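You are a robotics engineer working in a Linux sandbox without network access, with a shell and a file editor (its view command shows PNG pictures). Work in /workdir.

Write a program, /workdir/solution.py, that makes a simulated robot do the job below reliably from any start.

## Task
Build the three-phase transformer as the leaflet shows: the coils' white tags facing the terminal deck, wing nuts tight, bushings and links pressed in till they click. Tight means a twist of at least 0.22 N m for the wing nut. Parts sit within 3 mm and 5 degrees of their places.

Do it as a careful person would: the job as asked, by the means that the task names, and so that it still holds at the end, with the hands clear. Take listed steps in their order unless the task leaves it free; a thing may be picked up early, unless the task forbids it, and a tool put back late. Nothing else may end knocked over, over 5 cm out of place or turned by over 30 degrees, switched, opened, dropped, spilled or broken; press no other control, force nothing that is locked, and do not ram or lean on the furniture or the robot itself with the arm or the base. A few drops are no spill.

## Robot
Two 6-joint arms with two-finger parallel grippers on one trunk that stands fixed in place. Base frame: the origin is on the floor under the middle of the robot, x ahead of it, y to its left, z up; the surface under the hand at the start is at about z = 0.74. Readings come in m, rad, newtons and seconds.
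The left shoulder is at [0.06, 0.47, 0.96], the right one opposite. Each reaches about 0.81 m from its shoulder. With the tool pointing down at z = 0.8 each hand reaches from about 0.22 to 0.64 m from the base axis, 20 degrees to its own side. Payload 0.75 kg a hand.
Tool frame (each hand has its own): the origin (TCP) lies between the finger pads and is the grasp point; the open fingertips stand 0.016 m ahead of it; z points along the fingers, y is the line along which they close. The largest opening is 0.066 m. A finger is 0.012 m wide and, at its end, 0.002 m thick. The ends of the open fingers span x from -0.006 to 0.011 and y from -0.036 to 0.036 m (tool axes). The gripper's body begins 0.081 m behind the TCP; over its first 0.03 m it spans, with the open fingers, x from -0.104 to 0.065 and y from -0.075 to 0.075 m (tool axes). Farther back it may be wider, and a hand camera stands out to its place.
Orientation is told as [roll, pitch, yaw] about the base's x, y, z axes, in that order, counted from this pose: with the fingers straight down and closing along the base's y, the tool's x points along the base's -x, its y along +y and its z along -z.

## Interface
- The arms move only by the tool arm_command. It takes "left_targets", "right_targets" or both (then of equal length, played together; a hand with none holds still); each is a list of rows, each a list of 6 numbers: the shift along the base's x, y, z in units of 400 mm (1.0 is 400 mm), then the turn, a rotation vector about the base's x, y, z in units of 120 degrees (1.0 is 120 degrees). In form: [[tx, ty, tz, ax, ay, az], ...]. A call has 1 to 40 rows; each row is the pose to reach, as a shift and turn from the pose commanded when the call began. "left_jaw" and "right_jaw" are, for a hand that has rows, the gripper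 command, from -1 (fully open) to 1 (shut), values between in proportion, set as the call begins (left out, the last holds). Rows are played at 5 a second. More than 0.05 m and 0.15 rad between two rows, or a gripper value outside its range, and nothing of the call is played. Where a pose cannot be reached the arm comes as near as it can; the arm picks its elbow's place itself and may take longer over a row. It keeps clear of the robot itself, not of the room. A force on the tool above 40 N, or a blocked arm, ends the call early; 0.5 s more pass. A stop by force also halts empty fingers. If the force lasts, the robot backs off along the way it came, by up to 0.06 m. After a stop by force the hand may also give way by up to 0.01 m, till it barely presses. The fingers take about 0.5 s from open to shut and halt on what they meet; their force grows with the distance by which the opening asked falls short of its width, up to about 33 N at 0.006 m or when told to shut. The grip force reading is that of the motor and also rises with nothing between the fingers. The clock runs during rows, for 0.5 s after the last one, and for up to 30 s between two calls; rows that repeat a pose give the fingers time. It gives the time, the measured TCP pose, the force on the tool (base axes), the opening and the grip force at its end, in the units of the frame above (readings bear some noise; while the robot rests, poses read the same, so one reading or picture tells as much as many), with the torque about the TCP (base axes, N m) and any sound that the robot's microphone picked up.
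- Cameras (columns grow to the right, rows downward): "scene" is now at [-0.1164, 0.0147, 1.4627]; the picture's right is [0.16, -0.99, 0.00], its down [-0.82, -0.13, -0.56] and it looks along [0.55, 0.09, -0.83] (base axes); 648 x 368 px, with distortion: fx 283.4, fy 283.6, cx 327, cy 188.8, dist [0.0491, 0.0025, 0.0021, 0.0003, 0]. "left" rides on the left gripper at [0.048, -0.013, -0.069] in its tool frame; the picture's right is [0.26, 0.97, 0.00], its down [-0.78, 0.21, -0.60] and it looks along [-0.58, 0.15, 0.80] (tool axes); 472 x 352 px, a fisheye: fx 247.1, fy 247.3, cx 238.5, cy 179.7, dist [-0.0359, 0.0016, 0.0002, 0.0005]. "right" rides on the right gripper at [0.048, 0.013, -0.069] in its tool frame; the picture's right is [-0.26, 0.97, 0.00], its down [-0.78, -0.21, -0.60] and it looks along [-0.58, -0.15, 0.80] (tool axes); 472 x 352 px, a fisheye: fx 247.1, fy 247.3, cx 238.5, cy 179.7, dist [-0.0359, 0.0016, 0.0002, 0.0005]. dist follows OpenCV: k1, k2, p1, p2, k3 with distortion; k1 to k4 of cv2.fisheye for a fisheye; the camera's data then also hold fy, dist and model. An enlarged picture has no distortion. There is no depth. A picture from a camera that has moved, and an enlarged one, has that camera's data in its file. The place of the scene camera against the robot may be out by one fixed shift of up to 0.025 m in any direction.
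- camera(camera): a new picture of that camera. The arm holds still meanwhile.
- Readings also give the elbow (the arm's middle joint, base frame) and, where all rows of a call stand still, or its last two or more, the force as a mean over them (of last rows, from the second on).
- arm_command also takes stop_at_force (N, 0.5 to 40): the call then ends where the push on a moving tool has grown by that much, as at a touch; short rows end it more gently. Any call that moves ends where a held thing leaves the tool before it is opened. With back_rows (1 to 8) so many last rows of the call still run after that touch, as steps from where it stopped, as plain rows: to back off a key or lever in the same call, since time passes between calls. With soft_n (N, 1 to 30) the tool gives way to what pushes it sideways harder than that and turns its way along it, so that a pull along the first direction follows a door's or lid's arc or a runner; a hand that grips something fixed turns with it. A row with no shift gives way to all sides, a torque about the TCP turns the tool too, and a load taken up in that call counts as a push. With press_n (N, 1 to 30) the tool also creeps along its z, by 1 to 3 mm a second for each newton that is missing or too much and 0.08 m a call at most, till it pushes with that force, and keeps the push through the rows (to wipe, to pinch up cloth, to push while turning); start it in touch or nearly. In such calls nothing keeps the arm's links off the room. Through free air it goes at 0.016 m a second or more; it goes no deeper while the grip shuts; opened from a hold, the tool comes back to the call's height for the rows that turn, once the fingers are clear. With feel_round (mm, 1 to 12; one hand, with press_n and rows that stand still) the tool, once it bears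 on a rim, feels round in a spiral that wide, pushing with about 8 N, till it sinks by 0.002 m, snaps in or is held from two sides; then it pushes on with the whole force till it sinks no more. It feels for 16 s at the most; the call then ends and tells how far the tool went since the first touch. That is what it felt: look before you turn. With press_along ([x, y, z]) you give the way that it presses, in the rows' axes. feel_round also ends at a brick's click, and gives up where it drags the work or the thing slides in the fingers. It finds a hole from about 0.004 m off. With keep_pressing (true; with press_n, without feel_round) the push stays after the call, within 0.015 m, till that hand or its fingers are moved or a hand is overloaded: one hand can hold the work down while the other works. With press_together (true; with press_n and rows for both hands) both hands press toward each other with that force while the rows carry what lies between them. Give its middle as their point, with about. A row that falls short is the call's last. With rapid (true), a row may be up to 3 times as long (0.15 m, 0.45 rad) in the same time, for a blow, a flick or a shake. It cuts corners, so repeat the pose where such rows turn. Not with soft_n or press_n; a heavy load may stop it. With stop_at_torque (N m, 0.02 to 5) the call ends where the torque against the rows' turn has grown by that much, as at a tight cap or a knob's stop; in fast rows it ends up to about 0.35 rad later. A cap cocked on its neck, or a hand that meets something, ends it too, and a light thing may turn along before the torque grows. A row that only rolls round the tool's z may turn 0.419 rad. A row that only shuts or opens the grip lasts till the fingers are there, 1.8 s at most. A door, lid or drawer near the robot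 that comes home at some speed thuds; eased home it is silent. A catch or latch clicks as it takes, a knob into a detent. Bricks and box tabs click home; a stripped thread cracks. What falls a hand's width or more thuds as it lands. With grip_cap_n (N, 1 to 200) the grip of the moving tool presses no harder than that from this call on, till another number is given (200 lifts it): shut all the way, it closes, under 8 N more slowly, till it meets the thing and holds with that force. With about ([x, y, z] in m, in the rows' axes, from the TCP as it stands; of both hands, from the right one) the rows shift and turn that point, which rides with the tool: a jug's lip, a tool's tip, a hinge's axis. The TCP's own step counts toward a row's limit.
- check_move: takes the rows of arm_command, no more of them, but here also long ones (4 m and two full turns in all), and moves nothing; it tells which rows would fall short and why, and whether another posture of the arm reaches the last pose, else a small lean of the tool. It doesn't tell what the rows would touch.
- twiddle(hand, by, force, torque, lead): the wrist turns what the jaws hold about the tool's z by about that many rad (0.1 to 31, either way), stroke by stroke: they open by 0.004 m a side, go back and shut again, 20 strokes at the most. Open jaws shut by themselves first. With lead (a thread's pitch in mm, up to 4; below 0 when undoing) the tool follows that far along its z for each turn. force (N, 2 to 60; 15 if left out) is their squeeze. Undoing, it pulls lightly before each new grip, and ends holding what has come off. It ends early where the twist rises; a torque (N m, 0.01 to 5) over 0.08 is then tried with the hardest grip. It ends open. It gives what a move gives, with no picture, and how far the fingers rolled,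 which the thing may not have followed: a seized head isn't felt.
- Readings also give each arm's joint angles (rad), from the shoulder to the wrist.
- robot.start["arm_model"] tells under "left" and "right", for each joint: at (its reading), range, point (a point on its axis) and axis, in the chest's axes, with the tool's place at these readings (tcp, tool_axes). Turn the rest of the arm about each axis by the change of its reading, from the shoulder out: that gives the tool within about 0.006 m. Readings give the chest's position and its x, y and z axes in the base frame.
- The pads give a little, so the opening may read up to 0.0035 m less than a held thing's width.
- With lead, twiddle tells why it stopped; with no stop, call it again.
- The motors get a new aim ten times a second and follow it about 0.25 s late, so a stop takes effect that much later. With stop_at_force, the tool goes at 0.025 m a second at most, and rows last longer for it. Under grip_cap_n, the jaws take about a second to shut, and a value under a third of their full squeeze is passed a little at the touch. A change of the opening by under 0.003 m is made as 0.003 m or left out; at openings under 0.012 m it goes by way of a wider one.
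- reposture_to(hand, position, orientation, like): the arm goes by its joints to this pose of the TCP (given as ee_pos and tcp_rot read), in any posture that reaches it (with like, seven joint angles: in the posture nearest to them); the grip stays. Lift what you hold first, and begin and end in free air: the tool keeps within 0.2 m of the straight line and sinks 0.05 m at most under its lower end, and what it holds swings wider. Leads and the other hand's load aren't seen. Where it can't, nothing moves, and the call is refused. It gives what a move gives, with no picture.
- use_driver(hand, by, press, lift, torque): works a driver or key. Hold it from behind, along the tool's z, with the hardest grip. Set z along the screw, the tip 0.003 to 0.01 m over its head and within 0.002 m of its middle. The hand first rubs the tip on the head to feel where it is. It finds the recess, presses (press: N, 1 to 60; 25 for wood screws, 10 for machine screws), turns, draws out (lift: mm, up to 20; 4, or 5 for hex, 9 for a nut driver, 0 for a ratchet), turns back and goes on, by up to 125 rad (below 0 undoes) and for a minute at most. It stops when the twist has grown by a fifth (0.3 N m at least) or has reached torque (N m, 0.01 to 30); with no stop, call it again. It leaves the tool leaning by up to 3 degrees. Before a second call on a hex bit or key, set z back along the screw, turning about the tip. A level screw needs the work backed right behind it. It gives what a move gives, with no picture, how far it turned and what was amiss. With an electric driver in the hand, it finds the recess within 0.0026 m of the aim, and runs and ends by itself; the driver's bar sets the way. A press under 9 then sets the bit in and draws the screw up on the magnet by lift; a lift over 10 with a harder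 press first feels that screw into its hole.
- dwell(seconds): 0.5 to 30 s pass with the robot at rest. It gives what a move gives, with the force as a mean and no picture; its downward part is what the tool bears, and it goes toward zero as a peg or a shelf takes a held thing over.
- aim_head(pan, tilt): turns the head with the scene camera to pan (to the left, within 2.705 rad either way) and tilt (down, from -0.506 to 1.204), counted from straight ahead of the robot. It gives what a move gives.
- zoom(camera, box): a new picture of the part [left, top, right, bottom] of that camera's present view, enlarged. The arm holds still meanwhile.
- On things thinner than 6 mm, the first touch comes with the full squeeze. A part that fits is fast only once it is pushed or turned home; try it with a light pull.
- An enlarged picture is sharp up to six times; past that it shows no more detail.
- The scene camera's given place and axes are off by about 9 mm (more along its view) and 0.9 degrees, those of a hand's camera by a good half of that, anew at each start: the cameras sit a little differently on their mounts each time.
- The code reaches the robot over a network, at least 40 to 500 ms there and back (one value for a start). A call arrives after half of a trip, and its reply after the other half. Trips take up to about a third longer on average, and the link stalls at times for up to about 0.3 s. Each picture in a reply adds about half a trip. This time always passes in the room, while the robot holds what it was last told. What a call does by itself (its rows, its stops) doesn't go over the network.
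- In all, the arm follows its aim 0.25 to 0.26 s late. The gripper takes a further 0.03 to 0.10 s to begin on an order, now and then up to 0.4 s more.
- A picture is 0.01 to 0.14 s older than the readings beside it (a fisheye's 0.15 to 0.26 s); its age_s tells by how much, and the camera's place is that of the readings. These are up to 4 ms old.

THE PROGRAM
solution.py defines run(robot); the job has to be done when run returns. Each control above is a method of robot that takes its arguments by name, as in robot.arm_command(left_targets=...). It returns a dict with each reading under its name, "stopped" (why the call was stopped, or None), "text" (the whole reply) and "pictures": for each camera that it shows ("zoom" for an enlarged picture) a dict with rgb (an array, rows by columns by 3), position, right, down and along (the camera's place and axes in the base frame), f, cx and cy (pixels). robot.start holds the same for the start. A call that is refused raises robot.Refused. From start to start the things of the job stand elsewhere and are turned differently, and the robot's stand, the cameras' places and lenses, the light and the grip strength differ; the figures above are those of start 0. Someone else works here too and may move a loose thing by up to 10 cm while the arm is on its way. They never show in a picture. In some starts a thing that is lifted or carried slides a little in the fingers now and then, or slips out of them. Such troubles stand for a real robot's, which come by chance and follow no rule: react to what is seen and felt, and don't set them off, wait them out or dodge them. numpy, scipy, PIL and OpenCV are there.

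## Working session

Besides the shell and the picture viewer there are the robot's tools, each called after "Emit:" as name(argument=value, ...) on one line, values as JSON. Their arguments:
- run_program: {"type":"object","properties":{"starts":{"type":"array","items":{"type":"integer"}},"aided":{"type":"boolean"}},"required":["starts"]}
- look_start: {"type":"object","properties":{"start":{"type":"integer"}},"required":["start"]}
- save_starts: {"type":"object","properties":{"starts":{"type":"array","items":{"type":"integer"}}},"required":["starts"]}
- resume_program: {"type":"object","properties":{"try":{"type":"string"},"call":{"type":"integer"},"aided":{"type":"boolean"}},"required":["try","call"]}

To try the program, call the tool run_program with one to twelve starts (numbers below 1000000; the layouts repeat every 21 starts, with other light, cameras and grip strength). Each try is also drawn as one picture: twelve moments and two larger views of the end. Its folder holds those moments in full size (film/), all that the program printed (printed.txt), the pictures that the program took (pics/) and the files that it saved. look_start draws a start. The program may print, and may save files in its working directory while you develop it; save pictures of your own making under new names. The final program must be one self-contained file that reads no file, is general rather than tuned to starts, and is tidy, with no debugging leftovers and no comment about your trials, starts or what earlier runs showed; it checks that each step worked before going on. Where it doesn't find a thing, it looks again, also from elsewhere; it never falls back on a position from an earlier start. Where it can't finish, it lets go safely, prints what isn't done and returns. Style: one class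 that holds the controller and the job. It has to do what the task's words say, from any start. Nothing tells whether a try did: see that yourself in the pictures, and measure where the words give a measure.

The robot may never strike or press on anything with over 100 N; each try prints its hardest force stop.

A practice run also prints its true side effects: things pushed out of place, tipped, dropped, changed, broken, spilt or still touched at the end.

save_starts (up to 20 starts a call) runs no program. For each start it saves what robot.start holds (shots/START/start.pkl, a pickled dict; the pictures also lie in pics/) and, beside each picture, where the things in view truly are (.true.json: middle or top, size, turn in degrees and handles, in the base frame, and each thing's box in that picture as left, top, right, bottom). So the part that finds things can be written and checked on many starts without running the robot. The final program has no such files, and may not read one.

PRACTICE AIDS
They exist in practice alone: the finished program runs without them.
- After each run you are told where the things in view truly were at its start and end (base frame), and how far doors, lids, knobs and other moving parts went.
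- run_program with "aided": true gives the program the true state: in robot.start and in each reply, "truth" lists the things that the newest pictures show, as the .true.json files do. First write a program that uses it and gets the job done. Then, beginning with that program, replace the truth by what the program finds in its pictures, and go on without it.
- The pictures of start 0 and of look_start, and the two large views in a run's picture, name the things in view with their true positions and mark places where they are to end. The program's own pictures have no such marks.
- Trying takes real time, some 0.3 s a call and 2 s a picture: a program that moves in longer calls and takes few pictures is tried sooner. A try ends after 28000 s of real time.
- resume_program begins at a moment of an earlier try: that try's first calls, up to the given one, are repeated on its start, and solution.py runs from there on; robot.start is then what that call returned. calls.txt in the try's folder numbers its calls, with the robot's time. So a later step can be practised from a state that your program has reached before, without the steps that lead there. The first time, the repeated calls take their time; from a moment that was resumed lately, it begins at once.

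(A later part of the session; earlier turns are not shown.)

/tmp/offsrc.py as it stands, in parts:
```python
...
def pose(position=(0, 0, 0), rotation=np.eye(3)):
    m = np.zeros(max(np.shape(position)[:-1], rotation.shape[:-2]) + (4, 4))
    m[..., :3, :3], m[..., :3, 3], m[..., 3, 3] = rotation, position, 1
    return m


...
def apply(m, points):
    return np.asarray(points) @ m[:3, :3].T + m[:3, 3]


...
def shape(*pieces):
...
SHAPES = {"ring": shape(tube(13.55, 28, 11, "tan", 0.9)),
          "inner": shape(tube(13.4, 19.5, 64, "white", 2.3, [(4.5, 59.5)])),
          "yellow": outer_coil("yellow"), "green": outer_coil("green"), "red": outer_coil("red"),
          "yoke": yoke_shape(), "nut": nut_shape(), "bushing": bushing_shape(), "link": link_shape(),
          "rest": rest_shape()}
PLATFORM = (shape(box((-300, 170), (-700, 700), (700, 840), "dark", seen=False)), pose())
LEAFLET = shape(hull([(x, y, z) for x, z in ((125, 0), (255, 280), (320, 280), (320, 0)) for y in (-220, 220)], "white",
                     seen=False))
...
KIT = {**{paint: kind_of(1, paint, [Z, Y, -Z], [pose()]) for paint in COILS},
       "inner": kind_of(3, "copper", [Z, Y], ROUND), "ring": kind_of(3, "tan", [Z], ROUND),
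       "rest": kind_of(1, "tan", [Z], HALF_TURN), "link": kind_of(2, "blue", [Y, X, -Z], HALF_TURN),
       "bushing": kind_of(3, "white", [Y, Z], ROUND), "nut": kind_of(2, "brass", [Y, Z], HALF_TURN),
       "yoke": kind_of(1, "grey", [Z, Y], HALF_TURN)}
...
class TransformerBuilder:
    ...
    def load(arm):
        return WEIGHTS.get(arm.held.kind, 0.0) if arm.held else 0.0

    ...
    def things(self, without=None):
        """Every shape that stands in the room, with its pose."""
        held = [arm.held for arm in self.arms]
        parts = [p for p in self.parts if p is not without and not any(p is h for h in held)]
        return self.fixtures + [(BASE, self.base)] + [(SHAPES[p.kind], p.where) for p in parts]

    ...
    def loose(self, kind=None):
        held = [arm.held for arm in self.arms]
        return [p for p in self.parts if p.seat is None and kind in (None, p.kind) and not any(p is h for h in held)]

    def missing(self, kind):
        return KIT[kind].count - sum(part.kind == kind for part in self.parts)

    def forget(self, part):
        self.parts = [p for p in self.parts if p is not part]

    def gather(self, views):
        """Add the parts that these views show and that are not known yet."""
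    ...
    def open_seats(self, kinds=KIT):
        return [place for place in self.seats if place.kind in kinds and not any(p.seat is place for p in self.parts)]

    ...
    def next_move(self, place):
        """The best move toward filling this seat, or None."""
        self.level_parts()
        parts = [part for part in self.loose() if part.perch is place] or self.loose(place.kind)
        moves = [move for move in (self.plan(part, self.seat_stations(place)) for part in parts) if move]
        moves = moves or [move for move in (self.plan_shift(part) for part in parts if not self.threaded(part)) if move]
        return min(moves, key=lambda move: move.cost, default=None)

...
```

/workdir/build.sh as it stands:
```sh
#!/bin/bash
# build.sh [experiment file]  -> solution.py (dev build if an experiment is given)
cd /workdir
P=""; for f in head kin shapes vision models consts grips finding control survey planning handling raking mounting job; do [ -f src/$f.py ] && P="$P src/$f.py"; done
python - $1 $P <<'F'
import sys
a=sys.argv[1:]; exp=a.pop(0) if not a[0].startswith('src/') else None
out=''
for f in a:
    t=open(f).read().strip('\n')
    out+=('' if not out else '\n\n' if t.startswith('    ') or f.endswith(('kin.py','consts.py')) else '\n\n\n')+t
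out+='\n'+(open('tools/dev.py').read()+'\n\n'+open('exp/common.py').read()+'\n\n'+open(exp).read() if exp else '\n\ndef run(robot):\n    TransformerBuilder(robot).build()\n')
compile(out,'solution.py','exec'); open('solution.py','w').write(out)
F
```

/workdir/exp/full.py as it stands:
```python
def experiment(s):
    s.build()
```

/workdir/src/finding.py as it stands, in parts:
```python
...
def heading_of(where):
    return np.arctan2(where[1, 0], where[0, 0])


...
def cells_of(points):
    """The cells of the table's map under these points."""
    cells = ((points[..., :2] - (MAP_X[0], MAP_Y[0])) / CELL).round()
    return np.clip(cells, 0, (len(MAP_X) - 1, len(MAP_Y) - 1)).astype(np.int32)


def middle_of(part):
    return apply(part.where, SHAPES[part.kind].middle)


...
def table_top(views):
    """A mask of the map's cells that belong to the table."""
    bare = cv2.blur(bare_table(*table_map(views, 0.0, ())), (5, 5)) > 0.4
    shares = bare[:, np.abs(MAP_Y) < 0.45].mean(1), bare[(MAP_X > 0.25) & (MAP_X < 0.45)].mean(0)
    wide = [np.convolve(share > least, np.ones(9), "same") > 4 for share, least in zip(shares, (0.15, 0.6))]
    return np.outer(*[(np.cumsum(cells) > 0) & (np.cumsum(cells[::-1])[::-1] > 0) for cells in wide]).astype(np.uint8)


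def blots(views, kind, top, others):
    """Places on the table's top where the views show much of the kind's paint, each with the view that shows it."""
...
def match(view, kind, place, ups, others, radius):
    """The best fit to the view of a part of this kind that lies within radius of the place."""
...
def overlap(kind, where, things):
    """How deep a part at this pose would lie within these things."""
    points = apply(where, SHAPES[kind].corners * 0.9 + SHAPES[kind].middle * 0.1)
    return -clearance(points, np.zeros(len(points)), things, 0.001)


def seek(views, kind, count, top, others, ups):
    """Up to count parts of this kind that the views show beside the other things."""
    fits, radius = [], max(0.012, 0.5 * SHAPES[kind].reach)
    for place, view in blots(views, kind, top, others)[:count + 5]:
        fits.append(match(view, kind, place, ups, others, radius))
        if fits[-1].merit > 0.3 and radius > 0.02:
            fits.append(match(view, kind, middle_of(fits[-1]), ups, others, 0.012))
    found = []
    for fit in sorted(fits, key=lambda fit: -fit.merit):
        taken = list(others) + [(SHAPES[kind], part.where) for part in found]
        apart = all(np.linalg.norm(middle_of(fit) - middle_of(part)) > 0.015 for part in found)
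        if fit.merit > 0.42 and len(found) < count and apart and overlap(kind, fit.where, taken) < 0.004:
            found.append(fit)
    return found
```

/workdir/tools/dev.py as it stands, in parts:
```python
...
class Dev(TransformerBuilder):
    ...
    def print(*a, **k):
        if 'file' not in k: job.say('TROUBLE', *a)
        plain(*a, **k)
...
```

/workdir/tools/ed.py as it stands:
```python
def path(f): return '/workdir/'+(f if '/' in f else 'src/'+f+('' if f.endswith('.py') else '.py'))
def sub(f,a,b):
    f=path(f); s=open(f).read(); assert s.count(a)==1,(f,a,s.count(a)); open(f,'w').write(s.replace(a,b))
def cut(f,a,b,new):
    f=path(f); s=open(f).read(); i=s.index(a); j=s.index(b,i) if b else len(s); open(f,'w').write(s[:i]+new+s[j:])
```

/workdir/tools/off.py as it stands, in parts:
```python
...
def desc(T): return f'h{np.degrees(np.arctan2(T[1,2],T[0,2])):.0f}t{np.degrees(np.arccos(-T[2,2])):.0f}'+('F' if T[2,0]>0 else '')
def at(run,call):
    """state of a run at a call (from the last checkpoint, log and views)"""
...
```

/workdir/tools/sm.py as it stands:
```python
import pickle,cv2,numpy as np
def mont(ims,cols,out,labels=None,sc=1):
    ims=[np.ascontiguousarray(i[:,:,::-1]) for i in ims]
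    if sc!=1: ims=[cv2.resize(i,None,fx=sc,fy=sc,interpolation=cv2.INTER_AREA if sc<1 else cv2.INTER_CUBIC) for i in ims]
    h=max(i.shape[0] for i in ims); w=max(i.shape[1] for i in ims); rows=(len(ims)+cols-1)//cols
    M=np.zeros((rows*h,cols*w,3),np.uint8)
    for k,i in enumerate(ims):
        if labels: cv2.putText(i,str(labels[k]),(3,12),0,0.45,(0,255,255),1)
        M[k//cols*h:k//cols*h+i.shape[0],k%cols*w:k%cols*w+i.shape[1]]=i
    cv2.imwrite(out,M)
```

```bash
cd /workdir && cat src/planning.py
```

```text
    # ------------------------------------------------------------ planning

    def open_seats(self, kinds=KIT):
        return [place for place in self.seats if place.kind in kinds and not any(p.seat is place for p in self.parts)]

    def station(self, kind, where, rise=LIFT, copies=None, release=None):
        """What every grip of each arm costs with such a part at this pose and raised by so much; reach alone, as yet."""
        tools = where @ (KIT[kind].copies if copies is None else copies)[:, None] @ grips_of(kind).tools
        costs = np.array([awkwardness(hand, tools) + awkwardness(hand, pose(rise * Z) @ tools) for hand in SIDE]) / 2
        burdens = np.array([burden(arm, kind, tools) for arm in self.arms])
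        costs += 0.3 * burdens if release or rise < HOVER else np.where(burdens < LIFTABLE, burdens, np.inf)
        costs = np.where(tools[..., 2, 2] < -0.2, costs + (release.cost if release else 0), np.inf)
        return SimpleNamespace(where=where, rise=rise, release=release, tools=tools, costs=costs, least=costs.min(1),
                               checked=set())

    def seat_stations(self, place):
        return [self.station(place.kind, pose(way.gap * Z) @ self.base @ way.where, place.rise + HOVER - way.gap,
                             place.copies, way) for way in place.releases]

    def threaded(self, part):
        """Whether the part is on its limb, stud or pin already, and turned about right."""
        if part.perch is None:
            return False
        error = inverse(self.base @ part.perch.where) @ part.where
        return error[2, 3] < part.perch.mouth - 0.002 and (part.kind not in COILS or error[0, 0] > 0.85)

    def lift_for(self, part):
        """How far the part has to rise before it can be moved on."""
        if part.perch is None:
            return LIFT
        return max((self.base @ part.perch.where - part.where)[2, 3] + part.perch.rise, 0) + HOVER

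    def crowding(self, arm, things, tool, width, rise=LIFT):
        """The cost of how near the hand comes to things as it closes in, lets go or lifts there."""
        least = 0.007
        stops = [(tool @ pose(-back * Z), min(width + 0.008, WIDEST)) for back in (0, 0.02, STAND_OFF)]
        stops += [(pose(height * Z) @ tool, width) for height in np.linspace(0, rise, int(rise / 0.025) + 2)[1:]]
        for stop, opening in stops:
            least, above = self.room(arm, solve_arm(arm.hand, stop), opening, things, least)
            if least < 0 or above < -0.0005 or np.isinf(awkwardness(arm.hand, stop, 0.05)):
                return np.inf
        return 2.5 * (1 - least / 0.007) ** 2

    def cheapest(self, part, ways):
        """The first move of the cheapest of these chains of stations, or None."""
        grips, things = grips_of(part.kind), self.things(part)
        extra = grips.costs + self.doubts[part.kind]
        while True:
            legs = [[a.least + b.least + extra for a, b in zip(way, way[1:])] for way in ways]
            totals = [sum(leg.min() + RELAY_COST for leg in way) for way in legs]
            ways = [way for way, total in zip(ways, totals) if total < np.inf]
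            if not ways:
                return None
            legs = [leg for leg, total in zip(legs, totals) if total < np.inf]
            best = int(np.argmin([total for total in totals if total < np.inf]))
            chosen, settled = [], True
            for i, leg in enumerate(legs[best]):
                side, grip = np.unravel_index(np.argmin(leg), leg.shape)
                for place in ways[best][i:i + 2]:
                    copy = np.argmin(place.costs[side, :, grip])
                    arm, tool, width = self.arms[side], place.tools[copy, grip], grips.widths[grip]
                    chosen.append((arm, tool, grip))
                    if (side, copy, grip) not in place.checked:
                        place.checked.add((side, copy, grip))
                        place.costs[side, copy, grip] += self.crowding(arm, things, tool, width, place.rise)
                        place.least[side, grip], settled = place.costs[side, :, grip].min(), False
            if settled:
                (arm, take, grip), end = chosen[0], ways[best][1]
                return SimpleNamespace(cost=min(totals), part=part, arm=arm, take=take, put=chosen[1][1], grip=grip,
                                       width=grips.widths[grip], aside=0.0, end=end.where, release=end.release, stroke=None)

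    def table_room(self, part, ends, things):
        """How far the part would lie from these things and from the table's edge, at each of many poses."""
        free = self.top.copy()
        for body, where in things:
            cv2.fillConvexPoly(free, cv2.convexHull(cells_of(apply(where, body.corners))[:, ::-1]), 0)
        cells = cells_of(skin_of(part.kind, 0.012) @ np.swapaxes(ends[..., :3, :3], -1, -2) + ends[..., None, :3, 3])
        return cv2.distanceTransform(free, cv2.DIST_L2, 3)[cells[..., 0], cells[..., 1]].min(-1) * CELL

    def landings(self, part, lie, yaws, effort=lambda ends: 0.0):
        """Some poses, unlike each other, in which the part has room to lie this way on the table, and their costs."""
        grid = np.array(list(product(np.arange(0.28, 0.57, 0.02), np.arange(-0.56, 0.57, 0.02), yaws)))
        centred = pose(-apply(lie, SHAPES[part.kind].middle) * [1, 1, 0]) @ grounded(part.kind, lie)
        ends = pose(grid * [1, 1, 0], spin(2, grid[:, 2])) @ centred
        room = self.table_room(part, ends, self.things(part) + self.reserved)
        costs = 25 * np.maximum(0.07 - room, 0) + np.abs(grid[:, :2] - (0.4, 0)).sum(1) + effort(ends)
        costs[(room < 0.012) | (np.linalg.norm(grid[:, :2] - middle_of(part)[:2], axis=1) < 0.04)] = np.inf
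        found = []
        while len(found) < min(6 * len(yaws), 72) and costs.min() < np.inf:
            best = np.argmin(costs)
            found.append((costs[best], ends[best]))
            apart = grid - grid[best]
            costs[(np.linalg.norm(apart[:, :2], axis=1) < 0.1) & (np.abs(wrap(apart[:, 2])) < 0.4)] = np.inf
        return found

    def plan(self, part, goals):
        """How to bring the part to one of these stations or, by way of the table, nearer; None if there is no way."""
        start = self.station(part.kind, part.where, 0.001 if self.threaded(part) else self.lift_for(part))
        direct = self.cheapest(part, [(start, goal) for goal in goals])
        if self.threaded(part) or direct and direct.cost < 2 * RELAY_COST:
            return direct
        relays, upended = [], part.kind in COILS and part.where[2, 2] < -0.5
        for up in [-X] if upended else KIT[part.kind].ups:
            if upended or up[2] > 0.9 or ((part.where @ KIT[part.kind].copies)[:, 2, :3] @ up).max() > 0.9:
                yaws = np.arange(0, 2 * np.pi / (len(KIT[part.kind].copies) if up[2] > 0.9 else 1) - 0.01, np.pi / 6)
                relays += [self.station(part.kind, end) for _, end in self.landings(part, resting(part.kind, up, Z, 0.0), yaws)]
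        if upended:
            return self.cheapest(part, list(product([start], relays)))
        return self.cheapest(part, [(start, goal) for goal in goals] + list(product([start], relays, goals)))

    def rough_offers(self, arm, part, by_wall):
        """Many tool poses of any slant that pinch the part, or a hollow part's wall: cost, pose and width of each."""
        top, count, tools = apply(part.where, SHAPES[part.kind].corners)[:, 2].max(), 40000, np.zeros((0, 4, 4))
        for _ in range(25):
            yaw, roll, tilt = self.random.uniform((-np.pi, -0.6, -1.3), (np.pi, 0.6, 1.3), (count, 3)).T
            axes = spin(2, yaw) @ spin(0, roll) @ spin(1, tilt) @ DOWN
            pads = middle_of(part) + self.random.uniform(-0.012, 0.012, (count, 3))
            pads += axes[:, :, 1] * self.random.choice((-1, 1), (count, 1)) * by_wall * WALLS.get(part.kind, 0)
            pads[:, 2] = self.random.uniform(max(top - 0.02, TABLE + 0.003), top, count)
            drawn = pose(pads - axes @ (0.0025, 0, 0.01), axes)
            tools = np.concatenate([tools, drawn[np.isfinite(awkwardness(arm.hand, drawn))]])
            if len(tools) > 6000:
                break
        offers = []
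        for batch in np.split(tools, np.arange(500, len(tools), 500)):
            batch, widths, costs = rough_pinches(batch, part, 0.014 if by_wall else 1)
            costs += (awkwardness(arm.hand, batch) + awkwardness(arm.hand, pose(LIFT * Z) @ batch)) / 2 + by_wall
            loads = burden(arm, part.kind, batch)
            costs += np.where(loads < (1 if part.kind == "yoke" else 2.5), 0.5 * loads, np.inf)
            offers += [offer for offer in zip(costs, batch, widths) if offer[0] < np.inf]
        return sorted(offers, key=lambda offer: offer[0])

    def rough_grip(self, part, things):
        """The best grip that can take the part from among these things, or None; closing may drag the part aside."""
        best, itself = SimpleNamespace(cost=np.inf), [(SHAPES[part.kind], part.where)]
        for by_wall, arm in product((False, True)[:1 + (part.kind in WALLS)], self.arms):
            offers = self.rough_offers(arm, part, by_wall) if best.cost > 3 * by_wall else []
            for (cost, tool, width), aside in product(offers, ASIDES):
                cost, tool, span = cost + 60 * abs(aside), tool @ pose(aside * Y), width + 2 * abs(aside)
                if cost >= best.cost or span > 0.0595:
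                    continue
                touch = -min(self.room(arm, solve_arm(arm.hand, tool), min(span + 0.008, WIDEST), itself, 0.001))
                if touch < (0.0035 if by_wall else 0.0005):
                    cost += 500 * max(touch, 0) + self.crowding(arm, things, tool, span)
                    if cost < best.cost:
                        best = SimpleNamespace(cost=cost, part=part, arm=arm, take=tool, grip=None, width=width,
                                               aside=aside, release=None, stroke=None)
        return best if best.cost < np.inf else None

    def choose_spot(self, move, lie):
        """Complete a move that ends on the table, with the part lying this way; None if there is no room.

        Where the shoulder cannot raise the part, the move is left to the other joints.
        """
        part, arm, things = move.part, move.arm, self.things(move.part)
        hold = inverse(part.where) @ move.take @ pose(-move.aside * Y)
        shoulder = solve_arm(arm.hand, move.take)[1] if burden(arm, part.kind, move.take) >= 1 else -np.inf

        def effort(ends):
            puts = ends @ hold
            costs = (awkwardness(arm.hand, puts) + awkwardness(arm.hand, pose(LIFT * Z) @ puts)) / 2
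            return np.where(solve_arm(arm.hand, puts)[:, 1] > shoulder, costs + burden(arm, part.kind, puts), np.inf)

        goals = np.min([goal.least for goal in self.seat_stations(self.open_seats([part.kind])[0])], 0)
        offers, least = [], np.inf
        for cost, end in self.landings(part, lie, np.arange(24) * np.pi / 12, effort):
            onward = self.station(part.kind, end).least
            offers.append((cost + min((onward + goals).min(), 2 * RELAY_COST + onward.min(), 4 * RELAY_COST), end))
        for cost, end in sorted(offers, key=lambda offer: offer[0]):
            if cost < least:
                cost += self.crowding(arm, things, pose(0.001 * Z) @ end @ hold, move.width)
                if cost < least:
                    least, move.end, move.put = cost, end, end @ hold
        return move if least < np.inf else None

    def pressing_offers(self, arm, part):
        """Many tool poses that set both fingertips on the part's flat top: cost, pose and opening of each."""
        body, middle, count = SHAPES[part.kind], middle_of(part), 60000
        corners = apply(part.where, body.corners)
        spots = self.random.uniform(corners.min(0), corners.max(0), (count, 3))
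        spots[:, 2] = corners[:, 2].max()
        yaw, tilt, openings = self.random.uniform((-np.pi, -1.2, 0.004), (np.pi, 1.2, 0.045), (count, 3)).T
        axes = aimed(yaw, tilt)
        edges = np.where(tilt[:, None] > 0, (0.0075, 0, 0.016), (-0.0025, 0, 0.016))
        tools = pose(spots + 0.002 * Z - np.einsum("nij,nj->ni", axes, edges), axes)
        costs = awkwardness(arm.hand, tools) + 40 * np.linalg.norm((spots - middle)[:, :2], axis=1) - 15 * openings
        costs += 8 * np.maximum(np.abs(tilt) - 0.7, 0) + 2
        good, margin = np.nonzero(np.isfinite(costs))[0], 0.007 if part.kind == "yoke" else 0.003
        for side, probe in product((-0.5, 0.5), (X, -X, Y, -Y)):
            tips = spots[good] + side * openings[good, None] * axes[good, :, 1] + margin * probe - 0.0015 * Z
            good = good[hidden(middle + 5 * Z, tips, body, part.where, 0.0)]
        return zip(costs[good], tools[good], openings[good])

    @staticmethod
    def hooking_offers(arm, part):
        """Tool poses that put the fingertips into an upright coil: cost, pose and opening of each; an inner one may topple."""
        if part.kind not in COILS + ("inner",) or abs(part.where[2, 2]) < 0.9:
            return []
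        hooks, turns = hooks_of(part.kind), np.arange(72) * np.pi / 36
        tools = pose(middle_of(part) - SHAPES[part.kind].middle[2] * Z, spin(2, turns))[:, None] @ hooks.tools
        costs = awkwardness(arm.hand, tools) + hooks.costs + 3 * (part.kind == "inner")
        return zip(costs.ravel(), tools.reshape(-1, 4, 4), np.tile(hooks.widths, len(turns)))

    @staticmethod
    def towing_offers(arm, part):
        """Tool poses that grip the yoke anywhere along its length: cost, pose and width of each."""
        if part.kind != "yoke" or abs(part.where[2, 2]) < 0.9:
            return []
        grips, along = grips_of("yoke"), np.arange(-6, 7) * 0.012
        tools = (resting("yoke", Z, middle_of(part), heading_of(part.where))
                 @ pose(np.outer(along, X))[:, None] @ grips.tools)
        costs = awkwardness(arm.hand, tools) + 12 * np.abs(along)[:, None] + 3 * np.maximum(0.6 + tools[..., 2, 2], 0)
        return zip(costs.ravel(), tools.reshape(-1, 4, 4), np.tile(grips.widths, len(along)))

    def remoteness(self, part, things):
        """For shifts of the part on a centimetre grid: how much sliding is then left before it lies handy."""
        shifts = np.stack(np.meshgrid(SLIDE_GRID, SLIDE_GRID, [0.0], indexing="ij"), -1)[:, :, 0]
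        fixed, room = (self.table_room(part, pose(shifts) @ part.where, these) for these in (things, self.things(part)))
        reach = np.min([np.linalg.norm((middle_of(part) + shifts - SHOULDER[hand])[..., :2], axis=-1) for hand in SIDE], 0)
        toll = np.where(fixed > 0, np.where(room > 0.004, 0.01, 0.025), 1.0)
        left = 6 * np.maximum(reach - (0.47 if part.kind == "yoke" else 0.55), 0) + 4 * np.maximum(0.03 - room, 0) + toll
        for _ in SLIDE_GRID:
            left = np.minimum(left, cv2.erode(left, cv2.getStructuringElement(cv2.MORPH_CROSS, (3, 3))) + toll)
        return left

    def plan_slide(self, part, things):
        """The best way to slide the part between these things toward a handier place, or None."""
        strokes = spin(2, np.arange(24) * np.pi / 12)[:, None, :, 0] * np.arange(16)[:, None] * 0.01
        room = self.table_room(part, pose(strokes) @ part.where, things)
        cells = ((strokes[..., :2] - SLIDE_GRID[0]) / 0.01).round().astype(int)
        left = self.remoteness(part, self.standing(part))[cells[..., 0], cells[..., 1]]
        moves, itself = [], [(SHAPES[part.kind], part.where)]
        for way, source in (("tow", self.towing_offers), ("hook", self.hooking_offers), ("press", self.pressing_offers)):
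            offers = sorted(((*offer, arm) for arm in self.arms for offer in source(arm, part) if offer[0] < np.inf),
                            key=lambda offer: offer[0])
            enough = len(moves) + 12
            for cost, tool, opening, arm in offers[:600]:
                wide = opening + 0.008 * (way == "tow")
                cost += self.crowding(arm, things, tool, max(wide - 0.008, 0))
                if np.isinf(cost) or self.room(arm, solve_arm(arm.hand, tool), wide, itself, 0.001)[0] < 0:
                    continue
                fine = (room >= min(room[0, 0], 0.006)) & np.isfinite(awkwardness(arm.hand, pose(strokes) @ tool))
                fine[:, 9:] &= way != "press"
                while True:
                    gains = (left[0, 0] - left) * np.logical_and.accumulate(fine, 1)
                    heading, last = np.unravel_index(np.argmax(gains), gains.shape)
                    clear = [self.room(arm, q, wide, things, 0.002)[0] > 0
                             for q in solve_arm(arm.hand, pose(strokes[heading, 1:last + 1]) @ tool)]
                    if all(clear):
                        break
                    fine[heading, 1 + clear.index(False)] = False
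                moves.append(SimpleNamespace(cost=cost + 3.5 - 12 * gains.max(), gain=gains.max(), part=part, arm=arm,
                                             take=tool, grip=None, width=opening, release=None, way=way,
                                             stroke=strokes[heading, last]))
                if len(moves) == enough:
                    break
        return min((move for move in moves if move.gain > 0.015), key=lambda move: move.cost, default=None)

    def standing(self, part):
        """The things that are not to be moved out of this part's way."""
        movable = [p.where for p in self.loose() if p.kind != "rest" and p.perch is None]
        return [thing for thing in self.things(part) if not any(thing[1] is where for where in movable)]

    def free_up(self, part, things):
        """The best move that lifts or slides the part from among these things to a roomier place, or None."""
        lift = self.rough_grip(part, things)
        lies = [part.where]
        if part.kind == "yoke" and abs(part.where[2, 2]) < 0.7:
            lies = [part.where @ pose(rotation=spin(0, angle)) for angle in (0.9, -0.9)]
        lift = lift and next(filter(None, (self.choose_spot(lift, lie) for lie in lies)), None)
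        heavy = lift and abs(part.where[2, 2]) > 0.9 and (part.kind == "yoke" or burden(lift.arm, part.kind, lift.take) > LIFTABLE)
        if part.perch or lift and lift.cost < 3 and not heavy:
            return lift
        slid = self.plan_slide(part, things)
        move = slid if slid and (not lift or slid.cost < lift.cost or heavy) else lift
        if (not move or move.cost > 3.5) and self.behind_base(part) and any(p is not part for p in self.loose("bushing")):
            return self.plan_rake(part, things, list(product(self.arms, RAKE_HOLDS))) or move
        return move

    def plan_shift(self, part, depth=2):
        """A move that takes the part to a roomy place, or else one that clears a part out of its way; or None."""
        move = self.free_up(part, self.things(part))
        wanted = None if move and move.cost < 3.5 or depth == 0 else self.free_up(part, self.standing(part))
        if not wanted or move and move.cost < wanted.cost + 0.7:
            return move
        shifts = [pose()] if wanted.stroke is None else pose(np.linspace(0, wanted.stroke, 12))
        others = [p for p in self.loose() if p is not part and p.kind != "rest" and p.perch is None]
        for shift, other in product(shifts, others):
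            thing, tools = [(SHAPES[other.kind], other.where)], shift @ wanted.take @ pose(np.outer((0, -STAND_OFF), Z))
            if (any(self.room(wanted.arm, q, wanted.width + 0.008, thing, 0.004)[0] < 0.003
                    for q in solve_arm(wanted.arm.hand, tools))
                    or wanted.stroke is not None and self.table_room(part, shift @ part.where, thing) < 0.008):
                self.reserved = [(SHAPES[part.kind], ahead @ part.where) for ahead in shifts]
                clearing, self.reserved = self.plan_shift(other, depth - 1), []
                return clearing or move
        return move

    def level_parts(self):
        for part in self.loose():
            part.where = part.where if part.perch else settled(part.kind, part.where)

    def next_move(self, place):
        """The best move toward filling this seat, or None."""
        self.level_parts()
        parts = [part for part in self.loose() if part.perch is place] or self.loose(place.kind)
        moves = [move for move in (self.plan(part, self.seat_stations(place)) for part in parts) if move]
        moves = moves or [move for move in (self.plan_shift(part) for part in parts if not self.threaded(part)) if move]
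        return min(moves, key=lambda move: move.cost, default=None)

    def hemmed_in(self, part):
        """Whether the parts that go onto the base before this one would make it hard to take."""
        order = [place.kind for place in self.seats]
        coming = [(SHAPES[place.kind], self.base @ place.where) for place in self.seats[:order.index(part.kind)]]
        if np.linalg.norm(middle_of(part) - self.base[:3, 3]) > 0.2:
            return False
        later = self.rough_grip(part, self.fixtures + [(BASE, self.base)] + coming)
        return later is None or later.cost > 3
```

```bash
cd /workdir && cat tools/t_.py | head -40; echo ----; cat tools/t2_.py | head -30; echo ----; grep -n "yoke\|TROUBLE\|SURVEY\|SEARCH" runs/033_start15/say.txt | cut -c1-170 | tail -30
```

```text
from off import *
import glob
def view_of(r):
    rgb=cv2.imdecode(r['rgb'],1); return SimpleNamespace(rgb=(rgb/255).astype(np.float32),where=r['where'],f=r['f'],centre=r['centre'],size=np.array(rgb.shape[1::-1]),blurred={})
seen={}
for d in sorted(glob.glob('/workdir/runs/0[23]*_start*/views.pkl'),reverse=True):
    k=int(d.split('start')[1].split('/')[0])
    if k in seen: continue
    V=pickle.load(open(d,'rb')); c=''.join(v['camera'][0] for v in V[:60]); i=c.find('s'*9)
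    if i<0 or 'l' not in c[:i]: continue
    seen[k]=[{a:b for a,b in v.items() if a!='fits'} for v in V[i+1:i+10]]
pickle.dump(seen,open('/workdir/v/surveys.pkl','wb')); print(sorted(seen))
----
from off import *
import off
def state(run,v):
    s=at('032_start11',58); V=pickle.load(open(f'/workdir/runs/{run}/views.pkl','rb'))[v]
    s.base=V['base']; s.fixtures=[PLATFORM,(LEAFLET,s.base)]
    s.parts=[SimpleNamespace(kind=p['kind'],where=p['where'],perch=None,seat=None) for p in V['parts']]
    s.level_parts(); return s
s=state('035_start19',31); p=[p for p in s.loose('inner') if s.behind_base(p)][0]; th=s.things(p)
off.SNUG=-0.02
for arm in s.arms:
    for h in RAKE_HOLDS:
        o=sorted(s.rake_offers(arm,h,p,Y,th+[(SHAPES['inner'],p.where)]),key=lambda o:-o[0])
        print(arm.hand,round(np.degrees(np.arctan2(h[2,0],h[2,2]))),[(round(r*1000,1),desc(T),desc(T@h),round(s.rake_room(arm,h,T,th)*1000,1)) for r,T in o[:3]],flush=True)
off.SNUG=-0.0035
m=s.plan_rake(p,th,list(product(s.arms,RAKE_HOLDS))); print(m and (m.cost,m.stroke))
m=s.rough_grip(p,th); print(m.cost,m.width,m.aside,desc(m.take),apply(m.take,(0.0025,0,0.016))-middle_of(p))
----
1:[59 v25 112s] SURVEY missing []
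27:[91 v33 204s] TROUBLE look round ring
155:[262 v77 530s] TROUBLE look round inner
162:[270 v80 559s] TROUBLE inner: the grip is not sound
164:[281 v88 570s] SURVEY missing []
305:[467 v134 922s] MOVE yoke right slide tow 2.6 [ 650. -422.  751.] h-80t5F [-57.  57.   0.] w24 gain 0.14
306:[470 v135 936s]    part yoke 0.86/148 [-0.2  0.7 -2.6] [-0.6  0.3 -0.1]
308:[472 v136 938s]    part yoke 0.88/139 [ 0.  -0.  -0.5] [0.2 0.1 0.1]
317:[492 v137 964s]    part yoke 0.85/178 [-1.   0.1  0.4] [ 0.7 -0.6  0.4]
318:[492 v137 964s] MOVE yoke right rough 3.0 [ 592. -363.  751.] h-20t28 h-140t28 [ 400. -560.  740.] w26 a0 M12.0/12.2
319:[495 v138 974s]    part yoke 0.71/191 [-0.1 -1.9 -2. ] [0.3 0.4 0.1]
321:[497 v139 977s]    part yoke 0.69/178 [ 0.4 -0.4 -0.7] [ 0.1 -0.   0.1]
325:[500 v139 981s] TROUBLE yoke: the part slipped out of the fingers
327:[511 v147 990s] SURVEY missing []
328:[511 v147 990s] TROUBLE yoke: no part is within reach
329:[519 v155 990s] SURVEY missing []
330:[519 v155 990s] TROUBLE yoke: no part is within reach
331:[527 v163 990s] SURVEY missing []
332:[527 v163 990s] TROUBLE yoke: no part is within reach
333:[535 v171 990s] SURVEY missing []
334:[535 v171 990s] GAVE UP yoke dev: enough tries
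539:[764 v225 1376s] TROUBLE Not done: yoke, nut, nut
```

```bash
cd /workdir/tools && cat > e_.py <<'E'
from ed import *
cut('finding','def seek(views',None,'''def seek(views, kind, count, top, others, ups):
    """Up to count parts of this kind that the views show on the table's top, beside the other things."""
    fits, found, radius = [], [], max(0.012, 0.5 * SHAPES[kind].reach)
    for rank, (place, view) in enumerate(blots(views, kind, top, others)[:count + 12]):
        if rank > count + 2 and sum(fit.merit > 0.65 for fit in found) == count:
            break
        fits.append(match(view, kind, place, ups, others, radius))
        for closer in (radius, 0.012) if radius > 0.02 else ():
            if fits[-1].merit > 0.25:
                fits.append(match(view, kind, middle_of(fits[-1]), ups, others, closer))
        found = []
        for fit in sorted(fits, key=lambda fit: -fit.merit):
            taken = list(others) + [(SHAPES[kind], part.where) for part in found]
            apart = all(np.linalg.norm(middle_of(fit) - middle_of(part)) > 0.015 for part in found)
            if (fit.merit > 0.42 and len(found) < count and apart and top[tuple(cells_of(middle_of(fit)))]
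                    and overlap(kind, fit.where, taken) < 0.004):
                found.append(fit)
    return found
''')
E
python e_.py && cat > t_.py <<'E'
from off import *
def view_of(r):
    rgb=cv2.imdecode(r['rgb'],1); return SimpleNamespace(rgb=(rgb/255).astype(np.float32),where=r['where'],f=r['f'],centre=r['centre'],size=np.array(rgb.shape[1::-1]),blurred={})
V=pickle.load(open('/workdir/runs/033_start15/views.pkl','rb'))
s=at('033_start15',492); views=[view_of(r) for r in V[140:148]]
S=pickle.load(open('/workdir/v/surveys.pkl','rb'))
s.top=table_top([view_of(r) for r in S[15][:8]])
s.forget(s.loose('yoke')[0]); t=time.time(); s.gather(views); print(time.time()-t,[(middle_of(p),np.degrees(heading_of(p.where))) for p in s.loose('yoke')])
for k in sorted(S):
    s.parts=[]; s.base=S[k][0]['base']; s.fixtures=[PLATFORM,(LEAFLET,s.base)]; views=[view_of(r) for r in S[k][:8]]; s.top=table_top(views); t=time.time(); s.phantoms=[]
    s.gather(views); ref=S[k][8]['parts']
    new=[(p.kind,middle_of(p).round(3)) for p in s.parts if not any(q['kind']==p.kind and np.linalg.norm(apply(q['where'],SHAPES[p.kind].middle)-middle_of(p))<0.006 for q in ref)]
    print(k,round(time.time()-t),'missing',[kk for kk in KIT if s.missing(kk)],'ref',len(ref),'differ',new if len(new)<4 else len(new),flush=True)
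E
timeout 560 python t_.py 2>&1 | cut -c1-220
```

```text
4.392322778701782 [(array([ 0.612, -0.359,  0.751]), np.float64(102.52668043432459))]
0 24 missing [] ref 18 differ []
1 31 missing [] ref 18 differ []
2 18 missing [] ref 18 differ []
3 33 missing [] ref 18 differ []
4 20 missing [] ref 18 differ []
5 33 missing [] ref 18 differ []
6 90 missing ['green', 'yellow', 'red', 'inner', 'ring', 'yoke'] ref 18 differ []
7 24 missing [] ref 18 differ []
8 32 missing ['link'] ref 17 differ []
9 33 missing [] ref 18 differ []
10 25 missing [] ref 18 differ []
11 19 missing [] ref 18 differ []
12 20 missing [] ref 17 differ [('rest', array([ 0.464, -0.258,  0.751]))]
13 40 missing [] ref 17 differ [('bushing', array([ 0.63 , -0.075,  0.752]))]
14 31 missing [] ref 17 differ [('bushing', array([ 0.642, -0.177,  0.752]))]
15 19 missing [] ref 18 differ []
16 20 missing [] ref 17 differ [('bushing', array([ 0.559, -0.219,  0.752]))]
17 21 missing [] ref 18 differ []
```

```bash
cd /workdir && ls runs/032_start13 | head -20; ls shots; for r in 032_start13 033_start14 033_start16; do grep -n "MOVE bushing" runs/$r/say.txt | cut -c1-130 | head -6; echo; done
```

```text
calls.txt
ckpt_1008.pkl
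ckpt_1036.pkl
ckpt_106.pkl
ckpt_1122.pkl
ckpt_131.pkl
ckpt_156.pkl
ckpt_181.pkl
ckpt_204.pkl
ckpt_228.pkl
ckpt_249.pkl
ckpt_276.pkl
ckpt_304.pkl
ckpt_335.pkl
ckpt_359.pkl
ckpt_375.pkl
ckpt_399.pkl
ckpt_429.pkl
ckpt_455.pkl
ckpt_473.pkl
0
1
2
3
4
5
6
7
8
9
3:[62 v26 149s] MOVE bushing right rough 1.9 [628. -75. 753.] h59t33 h119t33 [ 356. -261.  753.] w28 a0 M10.8/12.2
501:[945 v176 1752s] MOVE bushing right seat d0 L0 2.6 [ 353. -229.  753.] h-81t45F h0t45 [505.  21. 762.] w26 a0 M8.2/12.2
527:[975 v182 1806s] MOVE bushing right seat d0 L0 3.1 [ 572. -359.  753.] h84t39 h30t55F [504.  89. 762.] w26 a0 M9.1/12.2
555:[1008 v188 1864s] MOVE bushing right seat d0 L0 2.7 [ 405. -161.  753.] h-29t38F h-15t55 [505. -47. 762.] w26 a0 M8.0/12.2

634:[1091 v248 1974s] MOVE bushing right seat d0 L0 2.7 [ 609. -304.  753.] h94t37F h-30t55 [510. -79. 762.] w26 a0 M10.1/12.2
680:[1140 v258 2049s] MOVE bushing right seat d0 L0 2.8 [ 371. -445.  753.] h66t30F h0t65 [510. -11. 762.] w26 a0 M5.2/12.2
741:[1206 v270 2148s] MOVE bushing right rough 1.4 [ 641. -177.  753.] h81t42 h141t42 [366.  -3. 753.] w26 a0 M10.7/12.2
754:[1222 v275 2181s] MOVE bushing right seat d0 L0 2.7 [341.  -7. 753.] h-28t38 h90t55F [ 510. -147.  762.] w26 a0 M9.8/12.2

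519:[920 v176 1581s] MOVE bushing right seat d0 L0 2.6 [ 517. -313.  753.] h147t34F h-16t55 [503. -38. 762.] w26 a0 M9.8/12.2
543:[948 v182 1631s] MOVE bushing right seat d0 L0 2.7 [ 483. -228.  753.] h-62t39 h14t55F [504.  30. 762.] w26 a0 M9.0/12.2
573:[983 v188 1695s] MOVE bushing right seat d0 L0 2.7 [ 556. -219.  753.] h-11t30F h-16t65 [ 502. -106.  762.] w26 a0 M8.9/12.2
```

```bash
cd /workdir/tools && cat > e_.py <<'E'
from ed import *
sub('planning','''        if part.perch or lift and lift.cost < 3 and not heavy:
            return lift
''','''        if part.perch or lift and lift.cost < 3 and not heavy:
            return lift
        if heavy:
            lift.cost += 1
''')
E
python e_.py && cat > t_.py <<'E'
from off import *
s=at('033_start15',492); s.top=table_top([SimpleNamespace(rgb=(cv2.imdecode(r['rgb'],1)/255).astype(np.float32),where=r['where'],f=r['f'],centre=r['centre'],size=np.array(cv2.imdecode(r['rgb'],1).shape[1::-1]),blurred={}) for r in pickle.load(open('/workdir/v/surveys.pkl','rb'))[15][:8]])
for i in range(5):
    m=s.next_move(s.open_seats(['yoke'])[0])
    print(m.part.kind,m.cost,middle_of(m.part),m.stroke,m.grip,m.release,desc(m.take))
    if m.release: break
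    m.part.where=pose(m.stroke)@m.part.where if m.stroke is not None else m.end
E
timeout 560 python t_.py 2>&1 | cut -c1-220; cd ..; cat src/raking.py
```

```text
nut 0.7895648687575048 [ 0.576 -0.262  0.748] None None None h33t6F
yoke 2.300938665070942 [ 0.592 -0.363  0.751] [-0.077  0.021  0.   ] None None h-80t5F
yoke 4.685449032753695 [ 0.515 -0.342  0.751] None 21 namespace(where=array([[ 0.   , -1.   ,  0.   ,  0.   ],
       [ 1.   ,  0.   ,  0.   ,  0.   ],
       [ 0.   ,  0.   ,  1.   ,  0.112],
       [ 0.   ,  0.   ,  0.   ,  1.   ]]), gap=0.0, lean=0, cost=0.0) h100t35
    # ------------------------------------------------------------ raking parts out from behind the base

    def behind_base(self, part):
        x, y, _ = apply(inverse(self.base), middle_of(part))
        return 0.03 < x < 0.14 and abs(y) < 0.13

    def rake_room(self, arm, hold, tool, things):
        """How clear of these things the hand stays, with a bushing held at this pose for a rake."""
        cost, load = awkwardness(arm.hand, tool), np.vstack([apply(hold, skin_of("bushing", 0.004)), GULLET])
        if np.isinf(cost):
            return -np.inf
        return min(self.room(arm, solve_arm(arm.hand, tool), 0.024, things, 0.01, load)) - 0.001 * cost

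    def wriggle(self, arm, hold, tool, things, spread, enough):
        """Turn the tool a little about the rake's tip if that gives it more room; returns the room and the pose."""
        tip, q = apply(tool @ hold, RAKE_TIP), solve_arm(arm.hand, tool)
        room = self.rake_room(arm, hold, tool, things)
        for twist in self.random.normal(0, spread, (30, 3)) * self.random.uniform(0.4, 1.8, (30, 1)):
            turned = nudged(tool, np.r_[0, 0, 0, twist], tip)
            if room < enough and np.abs(solve_arm(arm.hand, turned) - q).max() < 7 * spread:
                other = self.rake_room(arm, hold, turned, things)
                room, tool = (other, turned) if other > room else (room, tool)
        return room, tool

    def rake_exit(self, arm, hold, tool, things):
        """Tool poses that raise the rake from here into free air; None if there is no such way."""
        tools = [tool]
        while len(tools) < 24:
            room, tool = self.wriggle(arm, hold, pose(0.007 * Z) @ tools[-1], things, 0.035, 0.008 if len(tools) > 4 else 0.002)
            tools.append(tool)
            if room < SNUG or room > 0.007 and len(tools) > 5:
                break
        return np.array(tools) if room > 0.002 else None

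    @staticmethod
    def rake_spots(part, ahead):
        """Places for the rake's tip from which it takes the part along, and how far the rake may lean there.

        It goes deep into an inner coil, which would topple if it were drawn by its rim.
        """
        middle, points = middle_of(part), apply(part.where, skin_of(part.kind, 0.002))
        hooked, top = part.kind in WALLS and abs(part.where[2, 2]) > 0.9, points[:, 2].max()
        middle[2] = max(top - (0.024 if not hooked else 0.033 if part.kind == "inner" else 0.014), TABLE + 0.006)
        if hooked:
            return middle[None], 0.05 if part.kind == "inner" else 1.0
        spots = middle + np.array([aside * np.cross(Z, ahead) - beyond * ahead
                                   for aside, beyond in product(np.arange(-2, 3) * 0.003, np.arange(-3, 34) * 0.002)])
        now, later = (np.linalg.norm((at[:, None] - points)[..., :2], axis=-1).min(1) for at in (spots, spots + 0.012 * ahead))
        return spots[(now > 0.004) & (later < 0.002)], 1.0

    def rake_offers(self, arm, hold, part, ahead, things):
        """Some tool poses that have the rake's tip in the part's bore, or else beyond the part: room and pose of each."""
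        spots, lean = self.rake_spots(part, ahead)
        yaw, tilt, roll = self.random.uniform((-np.pi, 0, -np.pi), (np.pi, lean, np.pi), (60000, 3)).T
        tips = self.random.choice(spots, len(yaw))
        tools = pose(tips, aimed(yaw, tilt) @ spin(2, roll)) @ pose(-RAKE_TIP) @ inverse(hold)
        offers = [(self.rake_room(arm, hold, tool, things), tool) for tool in tools[np.isfinite(awkwardness(arm.hand, tools))][:1200]]
        for spread, count in ((0.14, 24), (0.09, 18), (0.05, 12), (0.025, 10)):
            unlike = []
            for _, tool in sorted(offers, key=lambda offer: -offer[0]):
                if len(unlike) < count and all(np.abs(tool - other).max() > 0.1 + spread for other in unlike):
                    unlike.append(tool)
            offers = [self.wriggle(arm, hold, tool, things, spread, 0.003) for tool in unlike]
        return [offer for offer in offers if offer[0] > SNUG]

    def plan_rake(self, part, things, hands):
        """The best stroke that moves the part along behind the base, by any of these arms with these holds; or None."""
        moves, middle = [], middle_of(part)
        for (arm, hold), side in product(hands, (1, -1)):
            way = (apply(self.base, (0.07, 0.17 * side, 0)) - middle) * [1, 1, 0]
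            if side == SIDE[arm.hand] and side * middle[1] < -0.005:
                continue
            shifts = pose(np.arange(0, min(np.linalg.norm(way), 0.16), 0.006)[:, None] * unit(way))
            free = self.table_room(part, shifts @ part.where, things[len(self.fixtures) + 1:]) > 0.002
            rooms = [things + [(SHAPES[part.kind], shift @ part.where)] for shift in shifts]
            for least, take in self.rake_offers(arm, hold, part, unit(way), rooms[0]):
                path = [take]
                while len(path) < len(shifts) and free[len(path)]:
                    room, tool = self.wriggle(arm, hold, shifts[1] @ path[-1], rooms[len(path)], 0.03, min(least + 0.001, 0.002))
                    if room < SNUG:
                        break
                    least, path = min(least, room), path + [tool]
                stroke, before = shifts[len(path) - 1, :3, 3], middle - apply(take @ hold, RAKE_TIP)
                gain = abs(middle[1] + stroke[1]) - abs(middle[1])
                cost = 5.3 - 15 * (gain - before @ unit(way)) - 200 * min(least, 0.002) + 0.3 * (hold[0, 2] < 0)
                if gain > 0.011 and all(cost < move.cost for move in moves):
                    entry, leaving = (self.rake_exit(arm, hold, path[i], rooms[i]) for i in (0, len(path) - 1))
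                    if entry is not None and leaving is not None:
                        moves.append(SimpleNamespace(cost=cost, part=part, arm=arm, take=take, grip=None, width=0.024,
                                                     release=None, way="rake", hold=hold, stroke=stroke,
                                                     entry=entry[::-1], path=np.array(path), leaving=leaving))
        return moves[-1] if moves else None

    def fetch_rake(self, arm, hold):
        """Take a bushing into this hand so that it sits as the hold says; returns the move that would put it back."""
        others = np.abs(grips_of("bushing").tools @ hold - pose()).max((1, 2)) > 1e-6
        for _ in range(6):
            self.level_parts()
            stop = self.station("bushing", pose((0.4, -0.25 * SIDE[arm.hand], 0.95), spin(0, np.pi)),
                                release=SimpleNamespace(cost=0.0))
            stop.costs += 20 * others
            stop.costs[[other is not arm for other in self.arms]] = np.inf
            stop.least = stop.costs.min(1)
            move = min(filter(None, (self.plan(part, [stop]) for part in self.loose("bushing"))),
                       key=lambda move: move.cost, default=None)
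            require(move, "there is no bushing to rake with")
            self.make_room(move.arm)
            if move.release is None:
                self.carry_out(move)
            elif self.pick(move):
                move.end, move.put = move.part.where, move.part.where @ inverse(arm.grip)
                return move
        raise RuntimeError("no bushing could be taken to rake with")

    def rake(self, move):
        """Bring the rake down into the part or beyond it, draw it along and raise it again."""
        arm, part = move.arm, move.part
        top = apply(part.where, SHAPES[part.kind].corners)[:, 2].max()
        above = max(sum(apply(tool @ move.hold, RAKE_TIP)[2] > top + 0.003 for tool in move.entry), 1)
        require(self.travel(arm, solve_arm(arm.hand, move.entry[0]), 0.008), "no way to the part")
        self.follow(arm, list(solve_arm(arm.hand, move.entry[:above])))
        found = self.sight_part(arm, part, 0.008)
        change = (middle_of(found) - middle_of(part)) * [1, 1, 0]
        shift = pose(change * (found.score > 0.5 and np.linalg.norm(change) < 0.008))
        self.settle(arm, shift @ move.entry[above - 1], 0.0012)
        for leg in [*move.entry[above:, None], *np.split(move.path, np.arange(1, len(move.path), 3))]:
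            stopped = self.follow(arm, list(solve_arm(arm.hand, shift @ leg)))
            if stopped or arm.force[2] > 6 or np.linalg.norm((self.tool(arm) - shift @ leg[-1])[:3, 3]) > 0.016:
                return self.hoist(arm, 0.045)
        self.follow(arm, list(solve_arm(arm.hand, shift @ move.leaving)))

    def rake_out(self, move):
        """Draw a part out from behind the base with a bushing for a rake, and put the bushing back."""
        arm, kind, place = move.arm, move.part.kind, middle_of(move.part)
        part, back, stroke = move.part, self.fetch_rake(arm, move.hold), np.zeros(3)
        for _ in range(8):
            self.forget(part)
            self.look_down(arm, place + stroke / 2, (0.07, 0.08 + abs(stroke[1]) / 2, 0.03))
            if self.missing(kind):
                self.survey()
            require(not self.missing(kind), "the part is not where it was thought to be")
            self.level_parts()
            part = min(self.loose(kind), key=lambda other: np.linalg.norm(middle_of(other) - place))
            require(self.sight_load(arm), "the rake does not sit right in the fingers")
            move = self.behind_base(part) and self.plan_rake(part, self.things(part), [(arm, arm.grip)])
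            if not move:
                break
            self.rake(move)
            place, stroke = middle_of(part), move.stroke
        self.set_down(back)
```

```bash
cd /workdir && ./build.sh exp/full.py
```

```text
(no output)
```

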